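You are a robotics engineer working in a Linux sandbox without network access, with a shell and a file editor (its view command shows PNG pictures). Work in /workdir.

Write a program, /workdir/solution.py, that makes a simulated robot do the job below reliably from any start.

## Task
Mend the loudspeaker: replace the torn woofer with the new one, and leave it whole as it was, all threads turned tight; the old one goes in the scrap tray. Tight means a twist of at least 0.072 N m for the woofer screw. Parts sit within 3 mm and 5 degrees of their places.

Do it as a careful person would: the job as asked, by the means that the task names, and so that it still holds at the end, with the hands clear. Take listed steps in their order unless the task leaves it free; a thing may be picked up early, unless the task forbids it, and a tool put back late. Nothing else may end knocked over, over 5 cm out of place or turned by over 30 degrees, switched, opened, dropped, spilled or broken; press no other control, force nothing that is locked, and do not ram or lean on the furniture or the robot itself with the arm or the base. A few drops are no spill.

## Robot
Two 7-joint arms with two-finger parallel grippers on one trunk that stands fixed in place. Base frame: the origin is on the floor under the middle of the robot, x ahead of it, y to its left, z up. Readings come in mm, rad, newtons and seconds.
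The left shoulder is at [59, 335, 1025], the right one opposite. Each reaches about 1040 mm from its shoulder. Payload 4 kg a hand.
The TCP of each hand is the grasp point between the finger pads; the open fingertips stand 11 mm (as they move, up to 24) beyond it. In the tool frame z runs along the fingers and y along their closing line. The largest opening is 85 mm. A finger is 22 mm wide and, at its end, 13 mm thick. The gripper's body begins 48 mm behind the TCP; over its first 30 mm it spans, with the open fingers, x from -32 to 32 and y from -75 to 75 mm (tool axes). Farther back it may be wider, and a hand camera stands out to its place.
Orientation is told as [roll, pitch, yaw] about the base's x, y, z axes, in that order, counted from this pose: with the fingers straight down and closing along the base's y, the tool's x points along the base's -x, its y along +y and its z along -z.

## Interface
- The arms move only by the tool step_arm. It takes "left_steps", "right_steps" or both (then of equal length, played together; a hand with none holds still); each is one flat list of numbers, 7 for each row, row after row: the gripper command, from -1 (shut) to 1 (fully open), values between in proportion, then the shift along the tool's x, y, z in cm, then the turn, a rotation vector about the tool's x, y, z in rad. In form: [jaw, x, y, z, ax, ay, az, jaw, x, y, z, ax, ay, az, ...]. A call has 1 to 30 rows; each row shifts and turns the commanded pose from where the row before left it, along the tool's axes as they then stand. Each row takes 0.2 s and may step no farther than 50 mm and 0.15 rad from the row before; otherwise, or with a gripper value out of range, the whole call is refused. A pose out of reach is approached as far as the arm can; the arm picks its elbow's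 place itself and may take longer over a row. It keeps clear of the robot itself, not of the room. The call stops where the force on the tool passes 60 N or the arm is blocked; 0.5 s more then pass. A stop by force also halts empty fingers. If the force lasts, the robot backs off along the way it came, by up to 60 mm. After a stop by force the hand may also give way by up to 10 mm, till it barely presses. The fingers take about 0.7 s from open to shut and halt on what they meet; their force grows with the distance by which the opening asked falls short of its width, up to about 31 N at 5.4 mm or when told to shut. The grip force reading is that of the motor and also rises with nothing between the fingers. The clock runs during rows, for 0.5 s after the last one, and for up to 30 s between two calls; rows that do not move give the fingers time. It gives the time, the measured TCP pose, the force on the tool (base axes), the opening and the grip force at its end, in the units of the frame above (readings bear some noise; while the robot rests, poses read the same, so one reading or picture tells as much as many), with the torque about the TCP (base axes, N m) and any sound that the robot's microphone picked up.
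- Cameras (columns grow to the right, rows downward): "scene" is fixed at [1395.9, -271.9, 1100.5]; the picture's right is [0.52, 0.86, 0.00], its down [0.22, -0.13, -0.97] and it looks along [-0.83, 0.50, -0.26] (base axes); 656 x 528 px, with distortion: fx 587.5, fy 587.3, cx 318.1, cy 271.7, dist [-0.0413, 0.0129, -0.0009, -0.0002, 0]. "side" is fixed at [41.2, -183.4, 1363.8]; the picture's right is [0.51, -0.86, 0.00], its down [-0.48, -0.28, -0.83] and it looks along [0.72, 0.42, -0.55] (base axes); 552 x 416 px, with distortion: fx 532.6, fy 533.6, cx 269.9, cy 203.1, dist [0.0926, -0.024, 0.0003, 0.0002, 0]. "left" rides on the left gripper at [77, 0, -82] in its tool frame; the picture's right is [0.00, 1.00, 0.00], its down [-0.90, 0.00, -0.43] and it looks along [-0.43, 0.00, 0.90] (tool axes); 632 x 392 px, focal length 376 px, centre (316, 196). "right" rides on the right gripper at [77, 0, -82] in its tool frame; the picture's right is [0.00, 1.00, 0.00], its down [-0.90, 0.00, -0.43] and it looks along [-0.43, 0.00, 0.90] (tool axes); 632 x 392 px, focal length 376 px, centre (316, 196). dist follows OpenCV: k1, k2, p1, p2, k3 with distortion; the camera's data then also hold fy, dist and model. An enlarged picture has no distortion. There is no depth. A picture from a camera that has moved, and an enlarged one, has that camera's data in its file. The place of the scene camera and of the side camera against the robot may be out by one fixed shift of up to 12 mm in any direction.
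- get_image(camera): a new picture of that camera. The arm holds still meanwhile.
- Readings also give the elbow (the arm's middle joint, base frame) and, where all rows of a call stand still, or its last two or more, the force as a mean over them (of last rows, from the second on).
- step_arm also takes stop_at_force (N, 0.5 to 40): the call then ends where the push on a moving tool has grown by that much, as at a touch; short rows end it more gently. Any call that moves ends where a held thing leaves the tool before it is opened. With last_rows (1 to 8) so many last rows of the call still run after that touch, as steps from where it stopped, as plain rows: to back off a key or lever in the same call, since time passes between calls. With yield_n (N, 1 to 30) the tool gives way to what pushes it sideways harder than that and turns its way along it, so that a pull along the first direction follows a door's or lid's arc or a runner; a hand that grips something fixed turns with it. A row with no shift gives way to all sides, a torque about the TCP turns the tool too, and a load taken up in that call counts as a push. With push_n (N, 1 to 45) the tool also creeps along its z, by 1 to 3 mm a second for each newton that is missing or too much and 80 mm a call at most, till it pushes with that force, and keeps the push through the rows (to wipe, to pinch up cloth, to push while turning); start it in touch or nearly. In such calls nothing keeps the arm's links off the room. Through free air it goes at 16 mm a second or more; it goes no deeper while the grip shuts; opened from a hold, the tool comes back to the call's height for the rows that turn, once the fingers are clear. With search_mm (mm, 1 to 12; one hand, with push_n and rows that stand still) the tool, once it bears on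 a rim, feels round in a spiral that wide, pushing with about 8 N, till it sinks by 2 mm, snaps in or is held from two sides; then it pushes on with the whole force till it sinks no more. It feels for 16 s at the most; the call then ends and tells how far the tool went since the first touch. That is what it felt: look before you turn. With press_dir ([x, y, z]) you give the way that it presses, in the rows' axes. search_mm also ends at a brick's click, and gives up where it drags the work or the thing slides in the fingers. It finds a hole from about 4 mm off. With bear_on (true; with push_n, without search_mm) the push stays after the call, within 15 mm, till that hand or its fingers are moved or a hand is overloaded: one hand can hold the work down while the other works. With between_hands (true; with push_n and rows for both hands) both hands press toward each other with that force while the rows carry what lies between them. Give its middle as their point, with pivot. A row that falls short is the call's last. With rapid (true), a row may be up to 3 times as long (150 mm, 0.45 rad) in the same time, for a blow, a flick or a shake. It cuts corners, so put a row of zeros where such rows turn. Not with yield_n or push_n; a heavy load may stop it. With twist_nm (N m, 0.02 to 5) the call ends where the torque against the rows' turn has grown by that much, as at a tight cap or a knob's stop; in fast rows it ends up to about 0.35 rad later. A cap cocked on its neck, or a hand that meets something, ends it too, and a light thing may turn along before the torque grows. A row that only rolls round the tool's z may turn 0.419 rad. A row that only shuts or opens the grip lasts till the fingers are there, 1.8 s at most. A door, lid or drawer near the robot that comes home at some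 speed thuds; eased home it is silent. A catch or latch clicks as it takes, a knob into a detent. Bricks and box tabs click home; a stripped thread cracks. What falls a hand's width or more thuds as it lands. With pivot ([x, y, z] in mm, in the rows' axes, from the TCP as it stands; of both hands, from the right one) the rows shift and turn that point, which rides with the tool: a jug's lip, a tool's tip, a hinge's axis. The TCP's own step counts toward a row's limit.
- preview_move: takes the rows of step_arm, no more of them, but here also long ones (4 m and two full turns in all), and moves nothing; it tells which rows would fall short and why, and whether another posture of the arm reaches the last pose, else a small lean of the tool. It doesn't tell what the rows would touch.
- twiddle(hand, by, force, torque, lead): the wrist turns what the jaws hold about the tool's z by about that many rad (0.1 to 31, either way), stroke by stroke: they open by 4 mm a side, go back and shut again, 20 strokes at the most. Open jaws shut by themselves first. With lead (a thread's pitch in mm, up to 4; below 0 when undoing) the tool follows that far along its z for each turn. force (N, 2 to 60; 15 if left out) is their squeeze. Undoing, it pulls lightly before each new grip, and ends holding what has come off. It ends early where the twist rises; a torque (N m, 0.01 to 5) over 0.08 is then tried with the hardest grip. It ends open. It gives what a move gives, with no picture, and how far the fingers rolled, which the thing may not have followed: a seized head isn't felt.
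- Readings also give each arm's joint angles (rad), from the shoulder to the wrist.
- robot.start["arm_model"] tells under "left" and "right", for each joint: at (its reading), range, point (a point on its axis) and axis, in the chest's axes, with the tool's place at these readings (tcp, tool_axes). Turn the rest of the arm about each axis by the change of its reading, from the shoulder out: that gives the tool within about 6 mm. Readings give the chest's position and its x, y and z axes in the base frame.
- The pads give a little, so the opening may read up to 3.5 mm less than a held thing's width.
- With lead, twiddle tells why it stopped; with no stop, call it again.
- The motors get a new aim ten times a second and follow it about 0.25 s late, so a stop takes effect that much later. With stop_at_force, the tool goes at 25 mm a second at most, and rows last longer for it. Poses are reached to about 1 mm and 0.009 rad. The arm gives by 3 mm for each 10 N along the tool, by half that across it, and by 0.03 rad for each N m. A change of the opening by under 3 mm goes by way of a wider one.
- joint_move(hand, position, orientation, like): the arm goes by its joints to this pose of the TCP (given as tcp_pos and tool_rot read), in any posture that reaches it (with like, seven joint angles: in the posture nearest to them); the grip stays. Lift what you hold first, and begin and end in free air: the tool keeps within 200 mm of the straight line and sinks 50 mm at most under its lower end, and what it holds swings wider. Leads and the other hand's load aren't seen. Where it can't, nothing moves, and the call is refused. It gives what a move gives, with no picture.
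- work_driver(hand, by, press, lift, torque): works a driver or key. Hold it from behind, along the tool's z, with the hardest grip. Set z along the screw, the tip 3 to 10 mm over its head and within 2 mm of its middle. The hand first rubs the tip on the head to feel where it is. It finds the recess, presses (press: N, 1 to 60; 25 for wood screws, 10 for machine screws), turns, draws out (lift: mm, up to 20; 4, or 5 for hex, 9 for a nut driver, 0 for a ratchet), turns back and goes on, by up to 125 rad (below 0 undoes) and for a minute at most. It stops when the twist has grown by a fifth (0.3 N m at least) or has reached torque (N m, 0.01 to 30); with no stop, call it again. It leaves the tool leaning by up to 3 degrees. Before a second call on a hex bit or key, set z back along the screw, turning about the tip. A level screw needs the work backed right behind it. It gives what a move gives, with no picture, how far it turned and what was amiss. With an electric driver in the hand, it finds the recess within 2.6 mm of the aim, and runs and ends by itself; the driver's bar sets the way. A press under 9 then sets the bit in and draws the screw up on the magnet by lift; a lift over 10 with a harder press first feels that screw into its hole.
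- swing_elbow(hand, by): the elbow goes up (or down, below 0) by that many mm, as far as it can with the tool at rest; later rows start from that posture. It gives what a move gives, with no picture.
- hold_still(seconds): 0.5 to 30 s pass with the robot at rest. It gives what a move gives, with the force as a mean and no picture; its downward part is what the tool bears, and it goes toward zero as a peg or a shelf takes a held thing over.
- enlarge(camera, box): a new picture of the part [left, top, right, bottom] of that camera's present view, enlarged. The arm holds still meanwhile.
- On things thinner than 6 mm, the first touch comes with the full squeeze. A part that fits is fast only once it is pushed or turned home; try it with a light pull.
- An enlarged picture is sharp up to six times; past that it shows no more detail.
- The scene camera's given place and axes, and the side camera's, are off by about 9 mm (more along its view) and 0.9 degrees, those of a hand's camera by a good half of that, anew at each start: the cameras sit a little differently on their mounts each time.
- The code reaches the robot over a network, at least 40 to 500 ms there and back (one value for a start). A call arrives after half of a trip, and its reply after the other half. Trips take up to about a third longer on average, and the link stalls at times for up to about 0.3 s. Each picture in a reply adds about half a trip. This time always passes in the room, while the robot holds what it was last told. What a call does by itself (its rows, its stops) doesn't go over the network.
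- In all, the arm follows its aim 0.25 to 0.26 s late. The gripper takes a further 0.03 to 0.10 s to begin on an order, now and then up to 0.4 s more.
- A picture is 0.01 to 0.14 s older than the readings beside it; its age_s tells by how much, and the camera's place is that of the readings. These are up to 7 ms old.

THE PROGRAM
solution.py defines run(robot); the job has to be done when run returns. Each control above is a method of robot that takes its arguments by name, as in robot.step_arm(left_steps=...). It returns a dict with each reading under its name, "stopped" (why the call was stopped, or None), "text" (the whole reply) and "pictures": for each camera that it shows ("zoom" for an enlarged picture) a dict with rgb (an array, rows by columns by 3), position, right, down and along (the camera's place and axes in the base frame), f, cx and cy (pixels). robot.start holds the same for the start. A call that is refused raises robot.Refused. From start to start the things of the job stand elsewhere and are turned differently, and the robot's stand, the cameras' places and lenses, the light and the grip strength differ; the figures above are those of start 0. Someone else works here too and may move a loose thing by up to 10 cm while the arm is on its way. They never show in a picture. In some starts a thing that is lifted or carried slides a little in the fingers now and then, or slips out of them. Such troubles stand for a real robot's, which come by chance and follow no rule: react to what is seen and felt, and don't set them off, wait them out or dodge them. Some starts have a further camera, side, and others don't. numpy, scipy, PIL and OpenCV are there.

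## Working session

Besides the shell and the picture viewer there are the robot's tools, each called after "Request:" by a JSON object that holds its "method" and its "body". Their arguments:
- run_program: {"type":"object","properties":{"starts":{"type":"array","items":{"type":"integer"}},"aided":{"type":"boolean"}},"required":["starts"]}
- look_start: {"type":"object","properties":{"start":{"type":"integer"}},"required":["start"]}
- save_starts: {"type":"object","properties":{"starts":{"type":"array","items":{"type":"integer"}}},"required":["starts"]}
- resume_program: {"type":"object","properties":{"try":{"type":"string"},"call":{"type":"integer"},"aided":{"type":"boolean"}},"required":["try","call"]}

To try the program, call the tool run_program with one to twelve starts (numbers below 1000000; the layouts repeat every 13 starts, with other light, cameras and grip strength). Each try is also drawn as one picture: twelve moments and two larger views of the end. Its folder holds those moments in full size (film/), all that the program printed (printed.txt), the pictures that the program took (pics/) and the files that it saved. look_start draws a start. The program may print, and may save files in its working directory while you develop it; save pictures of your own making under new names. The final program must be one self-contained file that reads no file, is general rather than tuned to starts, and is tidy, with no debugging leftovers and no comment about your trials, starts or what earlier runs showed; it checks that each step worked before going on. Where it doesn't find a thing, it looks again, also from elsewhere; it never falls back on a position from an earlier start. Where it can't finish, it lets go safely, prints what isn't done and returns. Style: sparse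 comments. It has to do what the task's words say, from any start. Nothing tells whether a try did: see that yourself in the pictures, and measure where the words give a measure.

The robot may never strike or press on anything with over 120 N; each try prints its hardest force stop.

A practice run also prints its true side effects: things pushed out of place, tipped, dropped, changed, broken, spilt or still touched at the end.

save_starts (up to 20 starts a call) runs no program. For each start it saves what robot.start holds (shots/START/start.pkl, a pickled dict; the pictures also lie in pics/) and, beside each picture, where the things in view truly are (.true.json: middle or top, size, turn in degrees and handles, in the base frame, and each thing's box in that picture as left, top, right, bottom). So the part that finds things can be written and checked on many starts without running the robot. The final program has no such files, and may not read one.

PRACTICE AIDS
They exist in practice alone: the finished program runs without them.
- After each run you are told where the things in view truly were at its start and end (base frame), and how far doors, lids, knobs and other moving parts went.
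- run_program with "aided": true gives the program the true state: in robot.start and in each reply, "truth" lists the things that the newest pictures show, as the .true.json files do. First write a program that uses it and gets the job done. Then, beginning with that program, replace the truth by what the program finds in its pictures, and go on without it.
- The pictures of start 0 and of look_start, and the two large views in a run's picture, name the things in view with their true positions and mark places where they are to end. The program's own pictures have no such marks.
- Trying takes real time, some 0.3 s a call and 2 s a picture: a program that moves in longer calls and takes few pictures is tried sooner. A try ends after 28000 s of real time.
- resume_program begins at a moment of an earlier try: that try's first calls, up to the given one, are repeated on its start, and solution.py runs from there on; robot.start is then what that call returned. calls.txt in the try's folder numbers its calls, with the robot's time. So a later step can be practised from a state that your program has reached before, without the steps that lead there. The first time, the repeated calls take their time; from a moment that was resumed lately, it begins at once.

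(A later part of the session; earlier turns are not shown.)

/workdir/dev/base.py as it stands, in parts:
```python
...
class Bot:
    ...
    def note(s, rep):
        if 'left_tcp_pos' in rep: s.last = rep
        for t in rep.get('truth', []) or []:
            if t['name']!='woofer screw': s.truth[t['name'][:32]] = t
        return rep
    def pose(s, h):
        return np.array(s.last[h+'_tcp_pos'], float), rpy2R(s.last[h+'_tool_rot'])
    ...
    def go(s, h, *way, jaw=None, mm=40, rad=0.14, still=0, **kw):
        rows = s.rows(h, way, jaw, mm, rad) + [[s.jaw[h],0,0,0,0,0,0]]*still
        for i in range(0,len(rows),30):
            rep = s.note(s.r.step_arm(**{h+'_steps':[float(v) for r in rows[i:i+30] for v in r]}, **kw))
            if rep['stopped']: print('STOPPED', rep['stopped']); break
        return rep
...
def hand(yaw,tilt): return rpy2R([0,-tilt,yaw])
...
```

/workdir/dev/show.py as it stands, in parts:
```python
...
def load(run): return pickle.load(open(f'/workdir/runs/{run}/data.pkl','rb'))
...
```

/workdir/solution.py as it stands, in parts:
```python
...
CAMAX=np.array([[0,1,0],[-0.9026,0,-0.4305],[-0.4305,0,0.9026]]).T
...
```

View /workdir/start0/pics/000_scene.png

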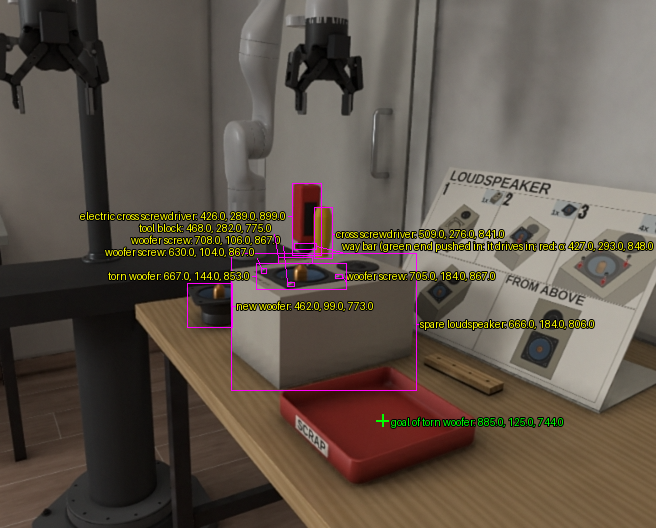

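```bash
cd /workdir; cat runs/010_start3/printed.txt | head -90 | cut -c1-260; cat dev/show.py; cat dev/kin.py; cat dev/reach.py
```

```text
driver before/after [439. 231. 899.] [439.0, 231.0, 899.0]
[0.075, 0.175, -0.487, 2.124, 0.668, 0.707, 1.726]
gripped t 48.8 [439.0, 231.6, 954.2] [-0.005, -0.422, 0.389] F [-0.3, -0.2, 0.1] T [-0.01, -0.03, 0.02] w 42.1 24.6 stop None []
grip tip in hand [ 85.9  -0.6 189.6] [-0.41  0.   -0.91] 42.1
lift tip in hand [ 85.2  -0.5 190.2] [-0.41  0.   -0.91] 42.1
lift tip in hand [ 85.2  -0.5 190.2] [-0.41  0.   -0.91] 42.1
   ! ['left hand out of reach, approached as far as the arm can: row 10 (row 10: joint 6 at its end (1 is at the shoulder); short by 19.0 mm and 0.07 rad)']
carry tip in hand [ 85.1  -0.6 189.2] [-0.41  0.   -0.91] 42.1
bar t 62.7 [427.4, 34.9, 1086.3] [0.031, 1.311, -1.538] F [-0.3, -0.7, -0.4] T [-0.01, 0.01, 0.0] w 85.1 0.0 stop None []
[2.463, -0.81, 1.859, 2.058, -1.072, 0.52, 2.204]
   10.1 -0.3 0.3 -5.0
   12.3 0.2 -0.2 -5.0
   14.4 0.2 0.8 -5.0
   16.1 -0.7 0.0 -5.0
   18.0 -0.5 1.1 -5.0
   20.3 0.2 -0.4 -5.0
   21.7 -0.9 -0.5 -5.0
   25.1 0.4 0.1 -5.0
   -9.3 -0.2 -0.5 -5.0
   -12.9 -0.3 0.3 -5.0
   -13.9 0.4 -0.4 -5.0
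   -15.5 -0.5 0.4 -5.0
   -18.1 0.4 -0.1 -5.0
   -19.5 2.3 -2.4 -5.0
   -20.6 4.3 -3.3 -5.0
   -22.9 6.8 -6.2 -5.0
bar tip in hand [ 85.2  -0.6 189.2] [-0.41  0.   -0.91] 42.1
over tip in hand [ 85.9  -0.9 190. ] [-0.41  0.   -0.91] 42.1
[643.  63. 867.] [([643.0, 62.0, 880.0], [0.01, 0.01, 1.0], -0.3)] [0.469, 0.52, -0.045, 1.112, 0.185, 1.121, 2.721]
   tip [643.1  62.8 872.2] [0.5, 1.0, 0.9] [0.13, -0.06, 0.01] [([643.0, 63.0, 873.0], -0.3)]
   tip [643.7  62.8 875. ] [-0.5, 0.1, 13.1] [0.22, 0.13, -0.02] [([643.0, 63.0, 876.0], 1698.6)]
   tip [644.1  62.4 876.2] [0.1, 1.7, 11.7] [0.21, 0.08, -0.05] [([644.0, 63.0, 877.0], 4115.5)]
   tip [644.2  62.2 876.2] [-1.0, -0.4, 10.7] [0.1, -0.03, -0.05] [([644.0, 63.0, 877.0], 5853.4)]
[([644.0, 63.0, 872.0], 1.0, 0), ([643.0, 141.0, 867.0], 0.0, 0), ([721.0, 63.0, 867.0], 0.0, 0), ([721.0, 141.0, 867.0], 0.0, 0)]
over tip in hand [ 86.5  -0.  189.4] [-0.42  0.   -0.91] 42.1
[643. 141. 867.] [([643.0, 141.0, 881.0], [0.01, 0.0, 1.0], 6128.8)] [0.356, 0.449, -0.044, 1.225, 0.188, 1.079, 2.717]
   tip [643.1 141.5 872.3] [1.1, 0.6, 2.0] [0.15, 0.05, 0.03] [([643.0, 141.0, 873.0], 6128.8)]
   tip [643.8 141.6 875.6] [-0.8, 0.8, 13.2] [0.26, 0.23, -0.01] [([643.0, 141.0, 876.0], 7936.3)]
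   tip [644.1 141.5 876.4] [-1.2, 1.4, 11.5] [0.2, 0.17, -0.02] [([644.0, 141.0, 877.0], 10447.3)]
   tip [643.8 141.4 876.4] [-0.8, 1.3, 10.8] [0.2, 0.18, -0.01] [([644.0, 141.0, 877.0], 12162.3)]
[([644.0, 63.0, 872.0], 1.0, 0), ([643.0, 141.0, 872.0], -174.0, 0), ([721.0, 63.0, 867.0], 0.0, 0), ([721.0, 141.0, 867.0], 0.0, 0)]
over tip in hand [ 86.5  -0.7 188.8] [-0.41 -0.   -0.91] 42.1
[721.  63. 867.] [([721.0, 64.0, 880.0], [0.01, 0.0, 1.0], 12427.1)] [0.412, 0.738, -0.079, 0.724, 0.206, 1.292, 2.754]
   tip [721.4  62.6 872.4] [0.7, -0.4, 1.0] [-0.05, -0.07, -0.02] [([721.0, 63.0, 872.0], 12427.1)]
   tip [721.6  62.7 876.6] [-1.4, 0.7, 11.6] [0.07, 0.18, -0.05] [([721.0, 63.0, 876.0], 14475.7)]
   tip [722.   62.4 876.9] [-1.0, 0.6, 11.7] [0.05, 0.09, 0.0] [([722.0, 63.0, 877.0], 16961.7)]
   tip [722.   62.3 876.9] [-0.1, 0.3, 11.4] [0.06, 0.06, -0.03] [([722.0, 63.0, 877.0], 18653.1)]
[([644.0, 63.0, 872.0], 1.0, 0), ([643.0, 141.0, 872.0], -174.0, 0), ([722.0, 63.0, 872.0], 30.0, 0), ([721.0, 141.0, 867.0], 0.0, 0)]
over tip in hand [8.700e+01 1.000e-01 1.892e+02] [-0.42  0.   -0.91] 42.1
[721. 141. 867.] [([720.0, 141.0, 881.0], [0.02, 0.0, 1.0], 18935.1)] [0.309, 0.663, -0.079, 0.862, 0.215, 1.236, 2.731]
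   tip [721.1 141.7 872.7] [-0.8, 0.1, 3.0] [-0.04, 0.06, 0.0] [([721.0, 141.0, 873.0], 18935.1)]
   tip [722.6 141.6 876.7] [-0.9, 1.1, 11.8] [0.06, 0.26, -0.02] [([721.0, 141.0, 877.0], 20910.3)]
   tip [724.  141.4 876.2] [0.6, 0.7, 11.0] [0.05, -0.02, -0.01] [([722.0, 141.0, 877.0], 22994.4)]
   tip [723.9 141.5 876.2] [0.4, -0.3, 10.9] [0.07, 0.02, -0.02] [([721.0, 141.0, 877.0], 24755.1)]
[([644.0, 63.0, 872.0], 1.0, 0), ([643.0, 141.0, 872.0], -174.0, 0), ([722.0, 63.0, 872.0], 30.0, 0), ([721.0, 141.0, 872.0], -40.0, 0)]
end tip in hand [ 88.7  -0.5 188. ] [-0.43  0.   -0.91] 42.1
import pickle,sys,cv2,numpy as np
def load(run): return pickle.load(open(f'/workdir/runs/{run}/data.pkl','rb'))
def sheet(ims,cols,out='/workdir/view/a.png',sc=1):
    h=max(i.shape[0] for i in ims); w=max(i.shape[1] for i in ims)
    M=np.zeros((((len(ims)+cols-1)//cols)*h,cols*w,3),np.uint8)
    for i,im in enumerate(ims): M[(i//cols)*h:(i//cols)*h+im.shape[0],(i%cols)*w:(i%cols)*w+im.shape[1]]=im
    if sc!=1: M=cv2.resize(M,None,fx=sc,fy=sc,interpolation=cv2.INTER_AREA)
    cv2.imwrite(out,M[:,:,::-1])
if __name__=='__main__':
    ims=[]
    for run in sys.argv[1].split(','):
        L=load(run)
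        for tag in sys.argv[2].split(','):
            ims+= [e['pic']['rgb'] for e in L if e['tag']==tag][:1]
    sheet(ims,int(sys.argv[3]),sc=float(sys.argv[4]) if len(sys.argv)>4 else 1)
import numpy as np, pickle
from scipy.spatial.transform import Rotation as Rot
class Kin:
    def __init__(s, start, h):
        m=start['arm_model'][h]; c=np.array(start['chest position'])
        s.q0=np.array(m['at']); s.lim=np.array(m['range']); s.P=np.array(m['point'])+c; s.A=np.array(m['axis']); s.A/=np.linalg.norm(s.A,axis=1)[:,None]
        s.tcp=np.array(m['tcp'])+c; s.R=np.array(m['tool_axes']).T
    def fk(s,q):
        R=np.eye(3); t=np.zeros(3); P=[];A=[]
        for i in range(7):
            P.append(R@s.P[i]+t); A.append(R@s.A[i])
            Q=Rot.from_rotvec(s.A[i]*(q[i]-s.q0[i])).as_matrix()
            t=R@(s.P[i]-Q@s.P[i])+t; R=R@Q
        return R@s.tcp+t, R@s.R, np.array(P), np.array(A)
if __name__=='__main__':
    st=pickle.load(open('shots/0/start.pkl','rb'))
    for h in ('left','right'):
        k=Kin(st,h); p,R,P,A=k.fk(np.zeros(7)); print(h,p.round(1)); print(R.round(3)); print(P.round(1)); print(A.round(3))
    k=Kin(st,'left'); print(k.fk([0.26, 0.976, -0.248, 0.117, 0.232, 2.054, 2.85])[:2])
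import numpy as np, pickle, json, glob, sys
sys.path.insert(0,'dev')
from base import *
def hand(yaw,tilt): return rpy2R([0,-tilt,yaw])
def srs(p,R,S=np.array([60,335.4,1024.8])):
    """list of (swivel, j2, j4, j6, j7) for an ideal arm"""
    W=p-309.5*R[:,2]; v=W-S; d=np.linalg.norm(v); a,b=420.8,314.3
    if d>a+b: return d,[]
    j4=np.pi-np.arccos((a*a+b*b-d*d)/(2*a*b)) if d>a-b else 9
    u=v/d; e1=np.array([0,0,1.])-u*u[2]; e1/=np.linalg.norm(e1); e2=np.cross(u,e1)
    x=(a*a-b*b+d*d)/(2*d); r=np.sqrt(max(a*a-x*x,0)); out=[]
    for sw in np.radians(np.arange(-40,41,10)):
        E=S+x*u+r*(np.cos(sw)*e1+np.sin(sw)*e2); f=(W-E)/b
        j6=np.arccos(f@R[:,2]); ax=np.cross(f,R[:,2]); ax/=np.linalg.norm(ax)
        j7=np.arctan2(ax@R[:,0],-ax@R[:,1])
        out.append((round(np.degrees(sw)),round(j4,2),round(j6,2),round(j7,2)))
    return d,out
if __name__=='__main__':
    print(srs(np.array([445.7,310.8,1102.1]),hand(0,0)))
    print(srs(np.array([661.6,160.3,1099.5]),hand(0,0)))
    for s in range(13):
        seen={}
        for f in sorted(glob.glob(f'shots/{s}/pics/*.true.json')):
            for t in json.load(open(f))['things']: seen[t['name']]=t
        w=np.array(seen['torn woofer']['centre']); y=np.radians(seen['torn woofer']['yaw']); Q=Rot.from_euler('z',y).as_matrix()
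        sc=[w+Q@[39*i,39*j,0] for i in (-1,1) for j in (-1,1)]
        tr=np.array(seen['scrap tray'].get('top')); d=np.array(seen['electric cross screwdriver']['centre']); dy=np.radians(seen['electric cross screwdriver']['yaw'])
        line=f'{s:2d} drv'
        for th in (15,22,28): line+=' %d'%max(srs(np.array([c[0],c[1],890+185]),hand(0.0,np.radians(th)))[0] for c in sc)
        line+=' fing'
        for th in (0,8,15): line+=' %d'%max(srs(np.array([c[0],c[1],915]),hand(0.0,np.radians(th)))[0] for c in sc)
        line+=' tray'
        for th in (20,25,30): line+=' %d'%srs(np.array([tr[0]-15,tr[1]+10,860]),hand(-0.1,np.radians(th)))[0]
        line+=' grasp'
        for k in (0,1): 
            D,o=srs(np.array([d[0],d[1],930]),hand(dy+k*np.pi/2,np.radians(22))); line+=' %d %s'%(D,o[4][1:] if o else o)
        print(line)
```

```bash
cd /workdir; ls shots/0 shots/0/pics; python3 -c "
import json
for t in json.load(open('shots/0/pics/000_scene.true.json')): print(t)
" 2>&1 | cut -c1-500; cat dev/sum.py
```

```text
shots/0:
pics
start.pkl

shots/0/pics:
000_left.json
000_left.png
000_left.true.json
000_right.json
000_right.png
000_right.true.json
000_scene.json
000_scene.png
000_scene.true.json
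000_side.json
000_side.png
000_side.true.json
time_s
things
import pickle, json, glob, sys, numpy as np
for s in sys.argv[1:]:
    st=pickle.load(open(f'shots/{s}/start.pkl','rb'))
    print('== start',s, 'L',st['left_tcp_pos'],st['left_tool_rot'],'R',st['right_tcp_pos'],'chest',st['chest position'], list(st['pictures']), 'scene',st['pictures']['scene']['position'],st['pictures']['scene']['rgb'].shape, st['pictures']['left']['rgb'].shape, st['pictures']['left']['f'])
    seen={}
    for f in sorted(glob.glob(f'shots/{s}/pics/*.true.json')):
        for t in json.load(open(f))['things']:
            k=(t['name'],tuple(t.get('centre',t.get('top'))))
            seen[k]=t
    for k,t in seen.items():
        print('  ',t['name'][:30].ljust(30),k[1],t.get('size',''),'yaw',t.get('yaw',''),t.get('foot_top_z',''),t.get('axis',''),t.get('now',''))
```

```bash
cd /workdir; python3 - <<'E'
import json,glob
seen={}
for f in sorted(glob.glob('shots/0/pics/*.true.json')):
    for t in json.load(open(f))['things']: seen[(t['name'],str(t.get('centre')))]=t
for t in seen.values(): print({k:v for k,v in t.items() if k!='box'})
E
python3 dev/show.py 010_start3 over0,over1,pregrasp,held0,held1,side0,side1,at,spk1 3
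```

```text
{'name': 'spare loudspeaker', 'centre': [666.0, 184.0, 806.0], 'size': [150.0, 230.0, 133.0], 'yaw': 2.0, 'tilt': 0, 'foot_top_z': [740.0, 873.0]}
{'name': 'new woofer', 'centre': [462.0, 99.0, 773.0], 'size': [98.0, 98.0, 67.0], 'yaw': -99.0, 'tilt': 0, 'foot_top_z': [740.0, 807.0]}
{'name': 'woofer screw', 'centre': [630.0, 104.0, 867.0], 'size': [9.0, 9.0, 16.0], 'yaw': 2.0, 'tilt': 0, 'foot_top_z': [859.0, 875.0]}
{'name': 'woofer screw', 'centre': [627.0, 182.0, 867.0], 'size': [9.0, 9.0, 16.0], 'yaw': 2.0, 'tilt': 0, 'foot_top_z': [859.0, 875.0]}
{'name': 'woofer screw', 'centre': [708.0, 106.0, 867.0], 'size': [9.0, 9.0, 16.0], 'yaw': 2.0, 'tilt': 0, 'foot_top_z': [859.0, 875.0]}
{'name': 'woofer screw', 'centre': [705.0, 184.0, 867.0], 'size': [9.0, 9.0, 16.0], 'yaw': 2.0, 'tilt': 0, 'foot_top_z': [859.0, 875.0]}
{'name': 'torn woofer', 'centre': [667.0, 144.0, 853.0], 'size': [98.0, 98.0, 67.0], 'yaw': 2.0, 'tilt': 0, 'foot_top_z': [820.0, 887.0]}
{'name': 'scrap tray', 'top': [885.0, 125.0, 744.0], 'size': [164.0, 164.0], 'yaw': 0.0}
{'name': 'electric cross screwdriver', 'centre': [426.0, 289.0, 899.0], 'size': [42.0, 42.0, 134.0], 'yaw': -8.0, 'tilt': 0, 'foot_top_z': [832.0, 966.0]}
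{'name': 'cross screwdriver', 'centre': [509.0, 276.0, 841.0], 'size': [32.0, 28.0, 190.0], 'yaw': -8.0, 'tilt': 1, 'foot_top_z': [746.0, 936.0]}
{'name': 'way bar (green end pushed in: it drives in; red: o', 'centre': [427.0, 293.0, 848.0], 'moves': 'slides', 'axis': [-0.13, -0.99, 0.01], 'now': -5.0, 'shut_open': [-5.0, 5.0]}
{'name': 'electric cross screwdriver shaft', 'centre': [426.0, 288.0, 795.0], 'moves': 'turns', 'axis': [0.0, 0.01, 1.0], 'pivot': [426.0, 287.0, 746.0], 'now': -0.0, 'shut_open': [0.0, 360.0]}
{'name': 'tool block', 'centre': [468.0, 282.0, 775.0], 'size': [190.0, 70.0, 70.0], 'yaw': -8.0, 'tilt': 0, 'foot_top_z': [740.0, 810.0]}
```

View /workdir/view/a.png

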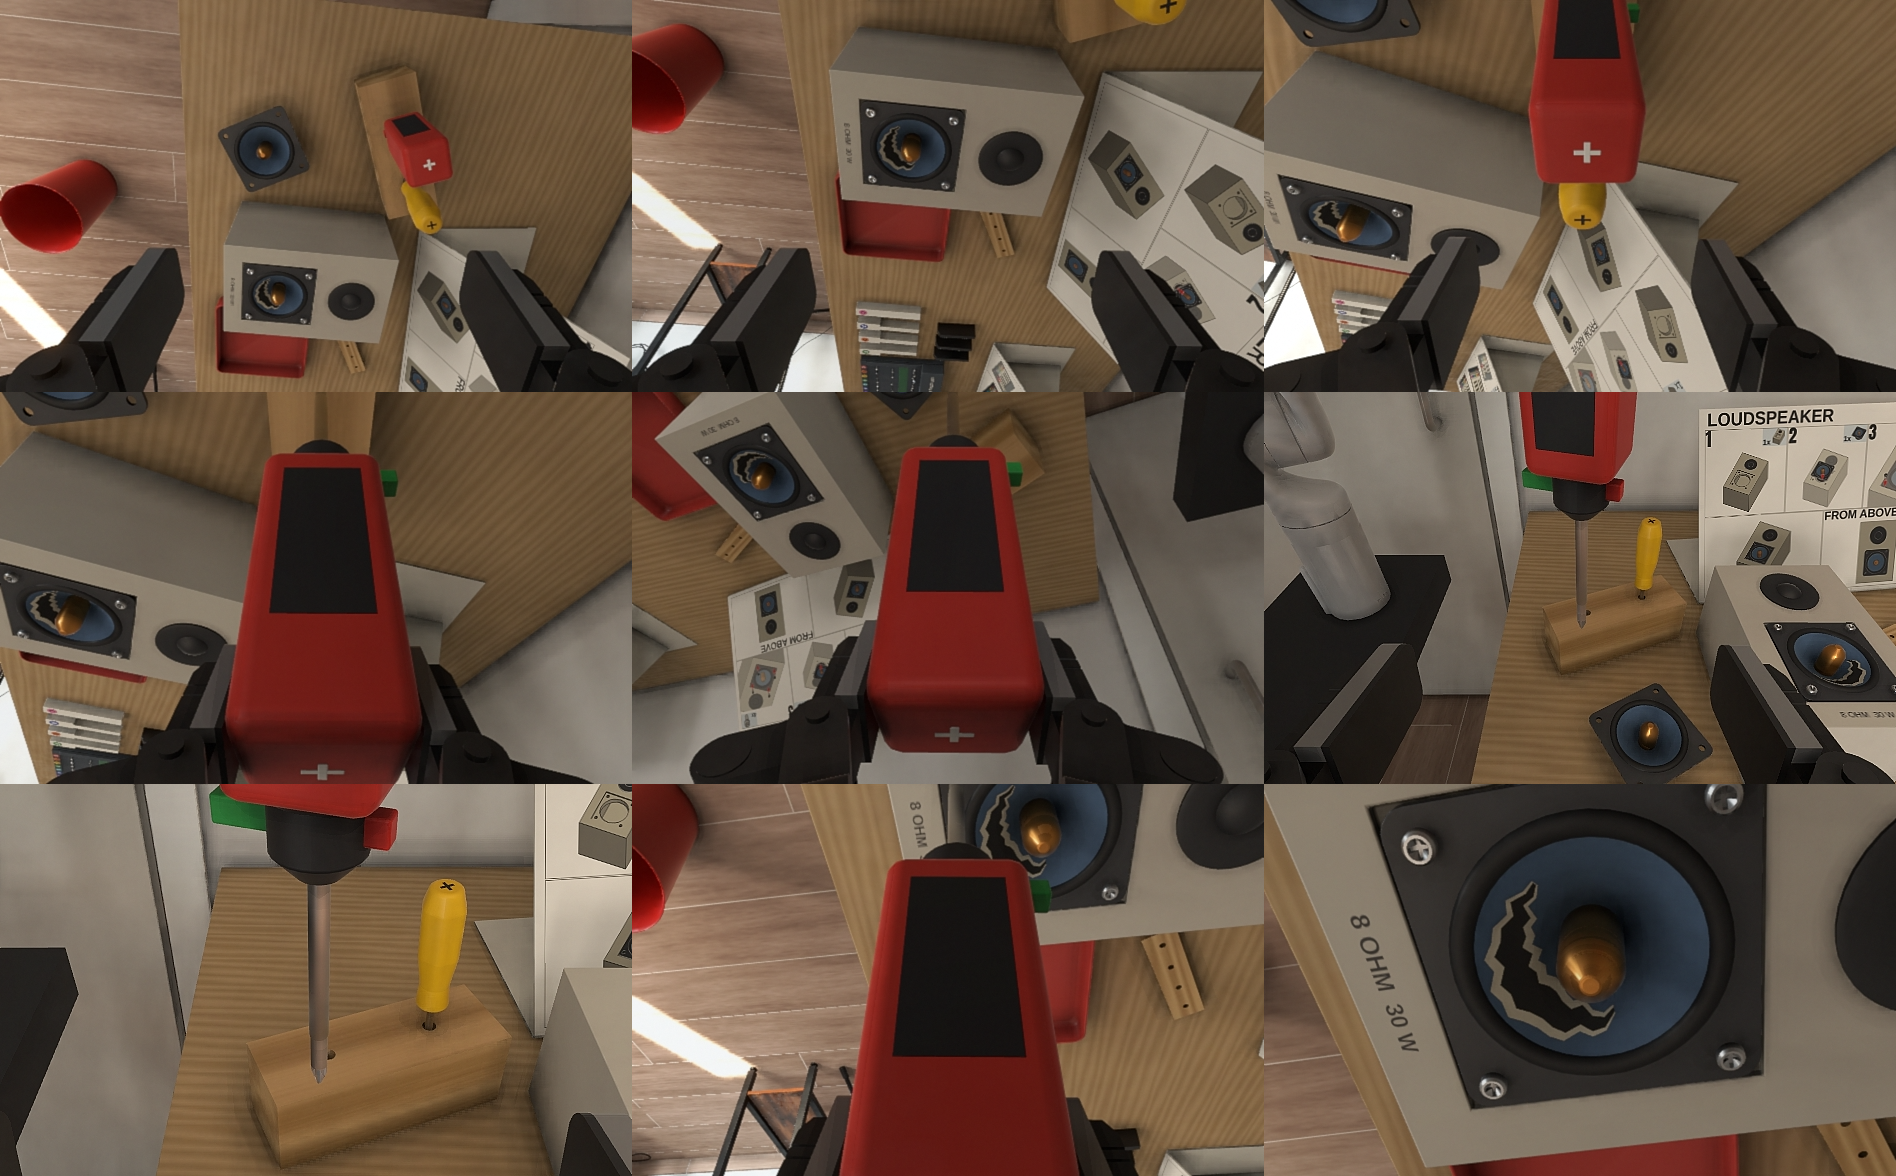

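```bash
cd /workdir; cat > dev/e6.py <<'E'
def run(robot):
    b=Bot(robot); log=[]
    b.go('left',([560,120,960],hand(0.3+np.pi,-0.3)),still=2)
    p,R=b.pose('left'); rng=np.random.default_rng(0)
    def step(tag,d,n=1,still=0,**kw):
        nonlocal p
        rows=[1,*(R.T@d/10/n),0,0,0]*n+[1,0,0,0,0,0,0]*still
        r=b.note(robot.step_arm(left_steps=[float(v) for v in rows],**kw)); p=p+d
        q,Q=b.pose('left'); print(tag,np.round(d,1),'err',(q-p).round(1),(1000*Rot.from_matrix(Q@R.T).as_rotvec()).round(0),r['clock'])
    for i in range(3): step('zero',np.zeros(3))
    for i in range(6): step('x+',np.array([0.3,0,0]))
    for i in range(6): step('x-',np.array([-0.3,0,0]))
    for i in range(5): step('y+',np.array([0,1.0,0]),still=2)
    for i in range(5): step('y-',np.array([0,-1.0,0]),still=2)
    for i in range(5): step('z-',np.array([0,0,-3.0]),n=3)
    for i in range(3): step('z+',np.array([0,0,5.0]),n=1)
    for i in range(8): step('big',rng.normal(size=3)*15,n=3,still=2)
    for i in range(2): step('zero',np.zeros(3),still=5)
E
cat dev/base.py dev/e6.py > solution.py
```

```text
(no output)
```

Request:
{"method": "run_program", "body": {"starts": [0], "aided": true}}

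```text
start 0: the program ran to its end; ended at 53 s after 44 calls; force stops 0; side effects: none; picture: runs/011_start0/film.png
truly, at the start (base frame, mm): spare loudspeaker middle [666.0, 184.0, 806.0], turned 2.0 degrees; new woofer middle [462.0, 99.0, 773.0], turned -99.0 degrees; woofer screw middle [630.0, 104.0, 867.0], turned 2.0 degrees; woofer screw middle [627.0, 182.0, 867.0], turned 2.0 degrees; woofer screw middle [708.0, 106.0, 867.0], turned 2.0 degrees; woofer screw middle [705.0, 184.0, 867.0], turned 2.0 degrees; torn woofer middle [667.0, 144.0, 853.0], turned 2.0 degrees; scrap tray top [885.0, 125.0, 744.0], turned 0.0 degrees; electric cross screwdriver middle [426.0, 289.0, 899.0], turned -8.0 degrees; cross screwdriver middle [509.0, 276.0, 841.0], turned -8.0 degrees; way bar (green end pushed in: it drives in; red: o middle [427.0, 293.0, 848.0], slid to -5.0 (shut -5.0, open 5.0); electric cross screwdriver shaft middle [426.0, 288.0, 795.0], turned to -0.0 degrees (shut 0.0, open 360.0); tool block middle [468.0, 282.0, 775.0], turned -8.0 degrees
truly, at the end (base frame, mm): spare loudspeaker middle [666.0, 184.0, 806.0], turned 2.0 degrees; new woofer middle [462.0, 99.0, 773.0], turned -99.0 degrees; woofer screw middle [630.0, 104.0, 867.0], turned 2.0 degrees; woofer screw middle [627.0, 182.0, 867.0], turned 2.0 degrees; woofer screw middle [708.0, 106.0, 867.0], turned 2.0 degrees; woofer screw middle [705.0, 184.0, 867.0], turned 2.0 degrees; torn woofer middle [667.0, 144.0, 853.0], turned 2.0 degrees; scrap tray top [885.0, 125.0, 744.0], turned 0.0 degrees; electric cross screwdriver middle [426.0, 289.0, 899.0], turned -8.0 degrees; cross screwdriver middle [509.0, 276.0, 841.0], turned -8.0 degrees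; way bar (green end pushed in: it drives in; red: o middle [427.0, 293.0, 848.0], slid to -5.0 (shut -5.0, open 5.0); electric cross screwdriver shaft middle [426.0, 288.0, 795.0], turned to -0.0 degrees (shut 0.0, open 360.0); tool block middle [468.0, 282.0, 775.0], turned -8.0 degrees
truly, parts that move: way bar (green end pushed in: it drives in; red: o slides from -5 (shut) to 5 (open) mm: -5 at the start, -5 to -5 on the way, -5 at the end; electric cross screwdriver shaft turns from 0 (shut) to 360 (open) degrees: -0 at the start, -0 to -0 on the way, -0 at the end
zero [0. 0. 0.] err [-0.2  0.1  0.3] [0. 0. 0.] 3.6
zero [0. 0. 0.] err [-0.2  0.1  0.2] [0. 0. 0.] 4.5
zero [0. 0. 0.] err [-0.2  0.1  0.2] [0. 0. 0.] 5.3
x+ [0.3 0.  0. ] err [-0.5  0.1  0.2] [0. 0. 0.] 6.1
x+ [0.3 0.  0. ] err [-0.8  0.1  0.2] [0. 0. 0.] 7.0
x+ [0.3 0.  0. ] err [-1.1  0.1  0.2] [0. 0. 0.] 7.8
x+ [0.3 0.  0. ] err [-1.4  0.1  0.2] [0. 0. 0.] 8.6
x+ [0.3 0.  0. ] err [-0.9 -0.3  0.3] [0. 0. 0.] 10.2
x+ [0.3 0.  0. ] err [-0.6  0.6  0.3] [0. 0. 0.] 11.0
x- [-0.3  0.   0. ] err [-0.3  0.4  0.1] [0. 0. 0.] 11.9
x- [-0.3  0.   0. ] err [-0.9  1.2  0.3] [0. 0. 0.] 12.7
x- [-0.3  0.   0. ] err [-0.6  1.2  0.4] [0. 0. 0.] 13.5
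x- [-0.3  0.   0. ] err [-1.   0.1  0.5] [ 1.  0. -0.] 14.4
x- [-0.3  0.   0. ] err [-0.5  0.3  1.4] [0. 0. 0.] 15.2
x- [-0.3  0.   0. ] err [-0.2  0.3  1.2] [0. 0. 0.] 16.0
y+ [0. 1. 0.] err [-0.7  0.6  1.2] [0. 0. 0.] 17.3
y+ [0. 1. 0.] err [-0.7 -0.4  1.2] [0. 0. 0.] 18.5
y+ [0. 1. 0.] err [-0.1 -0.7  0.2] [0. 0. 0.] 19.7
y+ [0. 1. 0.] err [-0.3  0.1  0.2] [0. 0. 0.] 21.0
y+ [0. 1. 0.] err [ 0.1 -0.1  0.2] [0. 0. 0.] 22.2
y- [ 0. -1.  0.] err [-0.5  0.1  0.4] [0. 0. 0.] 23.4
y- [ 0. -1.  0.] err [-0.5  1.1  0.3] [0. 0. 0.] 24.7
y- [ 0. -1.  0.] err [-0.2  0.8  0.2] [0. 0. 0.] 25.9
y- [ 0. -1.  0.] err [-0.5  0.7  0.3] [0. 0. 0.] 27.1
y- [ 0. -1.  0.] err [-0.4  0.7  0.5] [0. 0. 0.] 28.4
z- [ 0.  0. -3.] err [0.1 1.3 1.1] [0. 0. 0.] 29.6
z- [ 0.  0. -3.] err [-0.5  0.2  0.8] [ 1.  0. -0.] 31.6
z- [ 0.  0. -3.] err [-0.4  0.6  1.1] [ 1.  0. -0.] 32.8
z- [ 0.  0. -3.] err [-0.4  0.6  1. ] [0. 0. 0.] 34.0
z- [ 0.  0. -3.] err [0.2 1.3 0.3] [ 1.  0. -0.] 35.3
z+ [0. 0. 5.] err [0.1 1.1 0.1] [ 1. -2. -0.] 36.1
z+ [0. 0. 5.] err [-0.2  2.6  0.2] [0. 0. 0.] 37.0
z+ [0. 0. 5.] err [-0.8  1.4 -0.1] [0. 0. 0.] 37.8
big [ 1.9 -2.   9.6] err [-3.1  2.8 -6.7] [ 1. -2. -0.] 38.8
big [ 1.6 -8.   5.4] err [-3.6  2.6 -6.7] [ 1. -2. -0.] 40.4
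big [ 19.6  14.2 -10.6] err [-21.9 -11.3   2.7] [-5. -9. -1.] 41.3
big [-19.   -9.3   0.6] err [-21.7 -11.5   2.5] [-5. -9. -1.] 42.9
big [-34.9  -3.3 -18.7] err [-21.3 -10.7   1.1] [-5. -9. -1.] 44.5
big [-11.   -8.2  -4.7] err [-21.  -10.5   1.6] [-5. -9. -1.] 46.2
big [ 6.2 15.6 -1.9] err [-21.8 -11.3   1.3] [-5. -9. -1.] 47.8
big [ 20.5 -10.    5.3] err [-21.6 -11.7   1.6] [-5. -9. -1.] 49.5
zero [0. 0. 0.] err [-21.6 -11.7   1.7] [-5. -9. -1.] 51.3
zero [0. 0. 0.] err [-21.6 -11.7   1.7] [-5. -9. -1.] 53.1
```

```bash
cd /workdir; ls runs/011_start0; tail -12 runs/011_start0/calls.txt | cut -c1-400
```

```text
calls.txt
film
film.png
pics
printed.txt
solution.py
33 37.0 s step_arm
34 37.8 s step_arm
35 38.8 s step_arm
36 40.4 s step_arm
37 41.3 s step_arm
38 42.9 s step_arm
39 44.5 s step_arm
40 46.2 s step_arm
41 47.8 s step_arm
42 49.5 s step_arm
43 51.3 s step_arm
44 53.1 s step_arm
```

View /workdir/runs/011_start0/film.png

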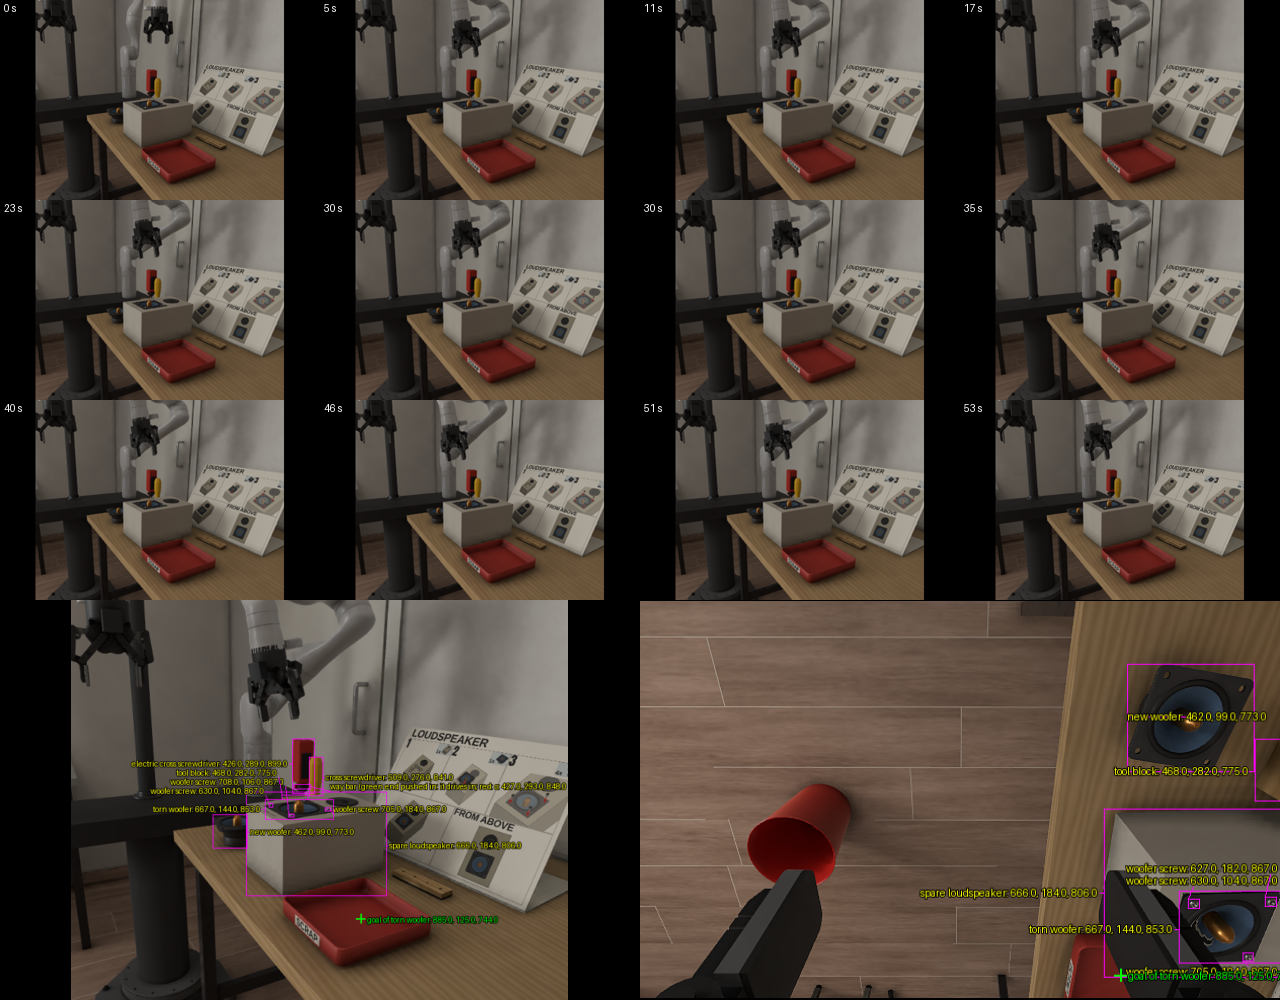

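```bash
cd /workdir; cat > dev/mot.py <<'E'
import numpy as np, cv2, pickle
from scipy.spatial.transform import Rotation as Rot
UP = np.array([0.0, 0.0, 1.0])
FLIP = np.diag([-1.0, 1.0, -1.0])
SHOULDER = np.array([60.0, 335.0, 1025.0])
def rot(v): return Rot.from_rotvec(v).as_matrix()
def rotvec(R): return Rot.from_matrix(R).as_rotvec()
def heading(a): return np.array([np.cos(a), np.sin(a), 0.0])
def attitude(yaw, lean=0.0, toward=None):
    """Fingers down and turned by yaw, then swung by lean toward a heading (the yaw itself if none)."""
    toward = yaw if toward is None else toward
    return rot(lean * np.cross(heading(toward), UP)) @ rot(yaw * UP) @ FLIP
def split(R, low):
    axis = np.cross(-UP, R[:, 2]); s = np.linalg.norm(axis)
    swing = axis / max(s, 1e-9) * np.arctan2(s, -R[2, 2])
    Q = rot(-swing) @ R @ FLIP
    return (np.arctan2(Q[1, 0], Q[0, 0]) - low) % (2 * np.pi) + low, swing
def radial(p): return np.arctan2(p[1] - SHOULDER[1], p[0] - SHOULDER[0])
def notes(rep): return [l for l in rep['text'].split('\n') if l and not l.startswith(('left_','right_','chest','clock','truth')) and 'allow a turn' not in l]
class Arm:
    def __init__(s, bot, side):
        s.bot, s.side = bot, side
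        s.jaw = 1.0 if s.read('width') > 80 else s.read('width') / 42.5 - 1
        s.low = -0.9 if side == 'left' else -2.0
        s.aim = s.pose()
    def read(s, key): return np.array(s.bot.now[s.side + '_' + key], float)
    def pose(s): return s.read('tcp_pos'), Rot.from_euler('xyz', s.read('tool_rot')).as_matrix() @ FLIP
    def send(s, rows, **kw):
        rep = s.bot.call('step_arm', **{s.side + '_steps': [float(v) for r in rows for v in r]}, **kw)
        return rep
    def plan(s, way, mm, rad):
        p, R = s.aim; rows = []
        for q, Q in way:
            q = np.array(q, float); Q = R if Q is None else Q
            (y0, s0), (y1, s1) = split(R, s.low), split(Q, s.low)
            n = int(max(1, np.ceil(np.linalg.norm(q - p) / mm), np.ceil((abs(y1 - y0) + np.linalg.norm(s1 - s0)) / rad)))
            d = (q - p) / n
            for t in np.arange(1, n + 1) / n:
                N = rot(s0 + t * (s1 - s0)) @ rot((y0 + t * (y1 - y0)) * UP) @ FLIP
                rows.append([s.jaw, *(R.T @ d / 10), *rotvec(R.T @ N)]); R = N
            p = q
        return rows, (p, R)
    def go(s, *way, jaw=None, mm=40, rad=0.14, still=0, **kw):
        if jaw is not None: s.jaw = jaw
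        rows, s.aim = s.plan(way, mm, rad)
        rows += [[s.jaw, 0, 0, 0, 0, 0, 0]] * still
        for i in range(0, len(rows), 30):
            rep = s.send(rows[i:i + 30], **kw)
            if rep['stopped'] or 'out of reach' in rep['text']:
                s.aim = s.pose(); break
        return rep
    def err(s):
        p, R = s.pose(); return (p - s.aim[0]).round(1), (1000 * rotvec(R @ s.aim[1].T)).round(0)
class Bot:
    def __init__(s, robot):
        s.robot = robot; s.now = robot.start; s.T = {}; s.log = []; s.n = 0; s.screws = []
        s.learn(robot.start)
        s.left, s.right = Arm(s, 'left'), Arm(s, 'right')
    def learn(s, rep):
        sc = [t for t in rep.get('truth') or [] if t['name'] == 'woofer screw']
        if sc: s.screws = sc
        for t in rep.get('truth') or []: s.T[t['name'][:7] if t['name'].startswith('way') else t['name']] = t
    def call(s, name, **kw):
        rep = getattr(s.robot, name)(**kw); s.n += 1
        if 'left_tcp_pos' in rep:
            s.now = rep
            if notes(rep) or rep['stopped']: print('  !', s.n, rep['stopped'], notes(rep))
        s.learn(rep); return rep
    def keep(s, tag, rep):
        s.log.append(dict(tag=tag, pic=list(rep['pictures'].values())[0], truth=rep.get('truth'), read={k: v for k, v in s.now.items() if k.startswith(('left_', 'right_'))}))
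        pickle.dump(s.log, open('data.pkl', 'wb')); return rep
    def pic(s, tag, cam='left'): return s.keep(tag, s.call('get_image', camera=cam))
    def zoom(s, tag, P, mm, cam='left'):
        p, R = getattr(s, cam).pose(); v = CAMAX.T @ (R.T @ (np.array(P) - p) - CAMAT)
        u, w = 316 + 376 * v[0] / v[2], 196 + 376 * v[1] / v[2]; r = min(196, max(33, mm * 376 / v[2]))
        u = np.clip(u, r, 632 - r); w = np.clip(w, r, 392 - r)
        return s.keep(tag, s.call('enlarge', camera=cam, box=[int(u - r), int(w - r), int(u + r), int(w + r)]))
CAMAT = np.array([77.0, 0, -82]); CAMAX = np.array([[0, 1, 0], [-0.9026, 0, -0.4305], [-0.4305, 0, 0.9026]]).T
def viewpose(P, R, dist, u=316, v=130):
    d = np.array([(u - 316) / 376, (v - 196) / 376, 1]); d /= np.linalg.norm(d)
    return np.array(P) - dist * R @ CAMAX @ d - R @ CAMAT, R
E
cat > dev/e6.py <<'E'
def run(robot):
    b=Bot(robot); L=b.left; rng=np.random.default_rng(0)
    for R in (attitude(np.pi-0.3,0.3,-0.3),attitude(0,0.42)):
      L.go(([560,120,1050],R),([660,140,950],R),still=2); print(L.read('joint angles'),L.read('elbow'))
      def step(tag,d,n=1,still=0,**kw):
        L.go((L.aim[0]+d,None),mm=np.linalg.norm(d)/n+0.01,still=still,**kw); print(tag,np.round(d,1),'err',*L.err(),b.now['clock'])
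      for i in range(1): step('zero',np.zeros(3))
      for i in range(6): step('x+',np.array([0.3,0,0]))
      for i in range(4): step('y+',np.array([0,1.0,0]),still=2)
      for i in range(4): step('z-',np.array([0,0,-3.0]),n=3)
      for i in range(3): step('z+',np.array([0,0,5.0]),n=1)
      for i in range(6): step('big',rng.normal(size=3)*8,n=3,still=2)
      for i in range(1): step('zero',np.zeros(3),still=5)
      L.go(([560,120,1050],R))
E
cat dev/mot.py dev/e6.py > solution.py
```

```text
(no output)
```

Request:
{"method": "run_program", "body": {"starts": [0], "aided": true}}

```text
start 0: the program ran to its end; ended at 75 s after 54 calls; force stops 0; side effects: none; picture: runs/012_start0/film.png
truly, at the start (base frame, mm): spare loudspeaker middle [666.0, 184.0, 806.0], turned 2.0 degrees; new woofer middle [462.0, 99.0, 773.0], turned -99.0 degrees; woofer screw middle [630.0, 104.0, 867.0], turned 2.0 degrees; woofer screw middle [627.0, 182.0, 867.0], turned 2.0 degrees; woofer screw middle [708.0, 106.0, 867.0], turned 2.0 degrees; woofer screw middle [705.0, 184.0, 867.0], turned 2.0 degrees; torn woofer middle [667.0, 144.0, 853.0], turned 2.0 degrees; scrap tray top [885.0, 125.0, 744.0], turned 0.0 degrees; electric cross screwdriver middle [426.0, 289.0, 899.0], turned -8.0 degrees; cross screwdriver middle [509.0, 276.0, 841.0], turned -8.0 degrees; way bar (green end pushed in: it drives in; red: o middle [427.0, 293.0, 848.0], slid to -5.0 (shut -5.0, open 5.0); electric cross screwdriver shaft middle [426.0, 288.0, 795.0], turned to -0.0 degrees (shut 0.0, open 360.0); tool block middle [468.0, 282.0, 775.0], turned -8.0 degrees
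truly, at the end (base frame, mm): spare loudspeaker middle [666.0, 184.0, 806.0], turned 2.0 degrees; new woofer middle [462.0, 99.0, 773.0], turned -99.0 degrees; woofer screw middle [630.0, 104.0, 867.0], turned 2.0 degrees; woofer screw middle [627.0, 182.0, 867.0], turned 2.0 degrees; woofer screw middle [708.0, 106.0, 867.0], turned 2.0 degrees; woofer screw middle [705.0, 184.0, 867.0], turned 2.0 degrees; torn woofer middle [667.0, 144.0, 853.0], turned 2.0 degrees; scrap tray top [885.0, 125.0, 744.0], turned 0.0 degrees; cross screwdriver middle [509.0, 276.0, 841.0], turned -8.0 degrees; electric cross screwdriver middle [426.0, 289.0, 899.0], turned -8.0 degrees; way bar (green end pushed in: it drives in; red: o middle [427.0, 293.0, 848.0], slid to -5.0 (shut -5.0, open 5.0); tool block middle [468.0, 282.0, 775.0], turned -8.0 degrees; electric cross screwdriver shaft middle [426.0, 288.0, 795.0], turned to -0.0 degrees (shut 0.0, open 360.0); scrap tray middle [885.0, 125.0, 755.0], turned 0.0 degrees
truly, parts that move: way bar (green end pushed in: it drives in; red: o slides from -5 (shut) to 5 (open) mm: -5 at the start, -5 to -5 on the way, -5 at the end; electric cross screwdriver shaft turns from 0 (shut) to 360 (open) degrees: -0 at the start, -0 to -0 on the way, -0 at the end
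 err [0.3 0.  0.1] [ 2. -1. -0.] 13.5
y+ [0. 1. 0.] err [0.1 0.3 0. ] [ 1. -2.  1.] 14.7
y+ [0. 1. 0.] err [-0.1  0.8  0.2] [ 1. -2.  1.] 16.0
y+ [0. 1. 0.] err [-0.5  0.7  0.3] [ 1. -2.  1.] 17.2
z- [ 0.  0. -3.] err [-0.6  1.2 -0.7] [ 2. -1. -0.] 18.4
z- [ 0.  0. -3.] err [-0.5  0.9 -1. ] [ 2. -1. -0.] 19.7
z- [ 0.  0. -3.] err [ 0.4  0.4 -0.2] [ 1. -2.  1.] 20.9
z- [ 0.  0. -3.] err [ 0.5  0.2 -0.3] [ 1. -2.  1.] 22.1
z+ [0. 0. 5.] err [0.  0.2 0.1] [ 2. -1. -0.] 23.0
z+ [0. 0. 5.] err [0.  0.3 0. ] [ 2. -1. -0.] 23.8
z+ [0. 0. 5.] err [ 0.6 -0.3 -0.2] [ 1. -2.  1.] 24.6
big [ 1.  -1.1  5.1] err [ 1.   0.2 -0.7] [ 2. -1. -0.] 26.3
big [ 0.8 -4.3  2.9] err [ 0.7  1.1 -1.1] [ 2. -1. -0.] 27.9
big [10.4  7.6 -5.6] err [-0.1  1.1 -1.1] [ 2. -1. -0.] 29.5
big [-10.1  -5.    0.3] err [ 1.   0.5 -0.6] [ 1. -2.  0.] 31.2
big [-18.6  -1.8 -10. ] err [ 0.2  0.8 -1. ] [ 1. -2.  0.] 32.8
big [-5.9 -4.4 -2.5] err [ 0.   1.1 -1.7] [ 1. -2.  0.] 34.4
zero [0. 0. 0.] err [-0.4  0.1 -1.4] [ 1. -2.  0.] 36.3
[ 0.154  0.618 -0.379  1.454  0.562  0.782  2.377] [ 300.7  298.5 1369.4]
zero [0. 0. 0.] err [ 0.3 -0.2 -0.3] [ 2. -0. -1.] 44.8
x+ [0.3 0.  0. ] err [ 0.  -0.2 -0.2] [ 2. -0. -1.] 45.6
x+ [0.3 0.  0. ] err [-0.3 -0.2 -0.2] [ 2. -0. -1.] 46.5
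x+ [0.3 0.  0. ] err [ 0.7  0.6 -0.9] [ 2. -0.  1.] 47.3
x+ [0.3 0.  0. ] err [ 0.3  0.5 -0.8] [ 2. -0. -1.] 48.1
x+ [0.3 0.  0. ] err [ 0.   0.5 -0.8] [ 2. -0. -1.] 49.0
x+ [0.3 0.  0. ] err [-0.3  0.5 -0.8] [ 2. -0. -1.] 49.8
y+ [0. 1. 0.] err [ 0.2  0.3 -1.1] [ 2. -0. -1.] 51.0
y+ [0. 1. 0.] err [ 0.7  0.3 -1. ] [ 2. -0. -1.] 52.2
y+ [0. 1. 0.] err [ 0.4  0.8 -1. ] [ 2. -0. -1.] 53.5
y+ [0. 1. 0.] err [ 1.   0.5 -1. ] [ 2. -0. -1.] 54.7
z- [ 0.  0. -3.] err [ 0.7  0.7 -1.2] [ 2. -0. -1.] 56.0
z- [ 0.  0. -3.] err [ 0.6 -0.2 -0.5] [ 2. -0. -1.] 57.2
z- [ 0.  0. -3.] err [-0.3  0.1 -1.2] [ 2. -0. -1.] 58.4
z- [ 0.  0. -3.] err [0.1 0.4 0.2] [ 2. -0. -1.] 59.7
z+ [0. 0. 5.] err [ 0.   0.5 -0.1] [ 2. -0.  1.] 60.5
z+ [0. 0. 5.] err [0.1 0.7 0.2] [-0. -2. -2.] 61.3
z+ [0. 0. 5.] err [ 0.4  1.6 -0.4] [ 2. -0. -1.] 62.2
big [ 3.3  8.3 -1. ] err [-0.7  0.5 -0.2] [ 2. -0. -1.] 63.8
big [10.9 -5.3  2.8] err [-0.   0.8 -0.2] [ 2. -0. -1.] 65.4
big [ 7.2  0.8 -5.9] err [ 0.   0.6 -0.8] [ 2. -0. -1.] 67.1
big [-7.4 -3.7  1.8] err [ 0.   0.2 -0.8] [ 2. -0. -1.] 68.7
big [-8.1 -1.7 -1.3] err [ 0.4  0.2 -0.1] [ 2. -0. -1.] 70.3
big [4.3 1.7 2.8] err [-0.7  0.2 -0.4] [ 2. -0. -1.] 72.0
zero [0. 0. 0.] err [-0.7  0.2 -0.3] [ 2. -0. -1.] 73.8
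```

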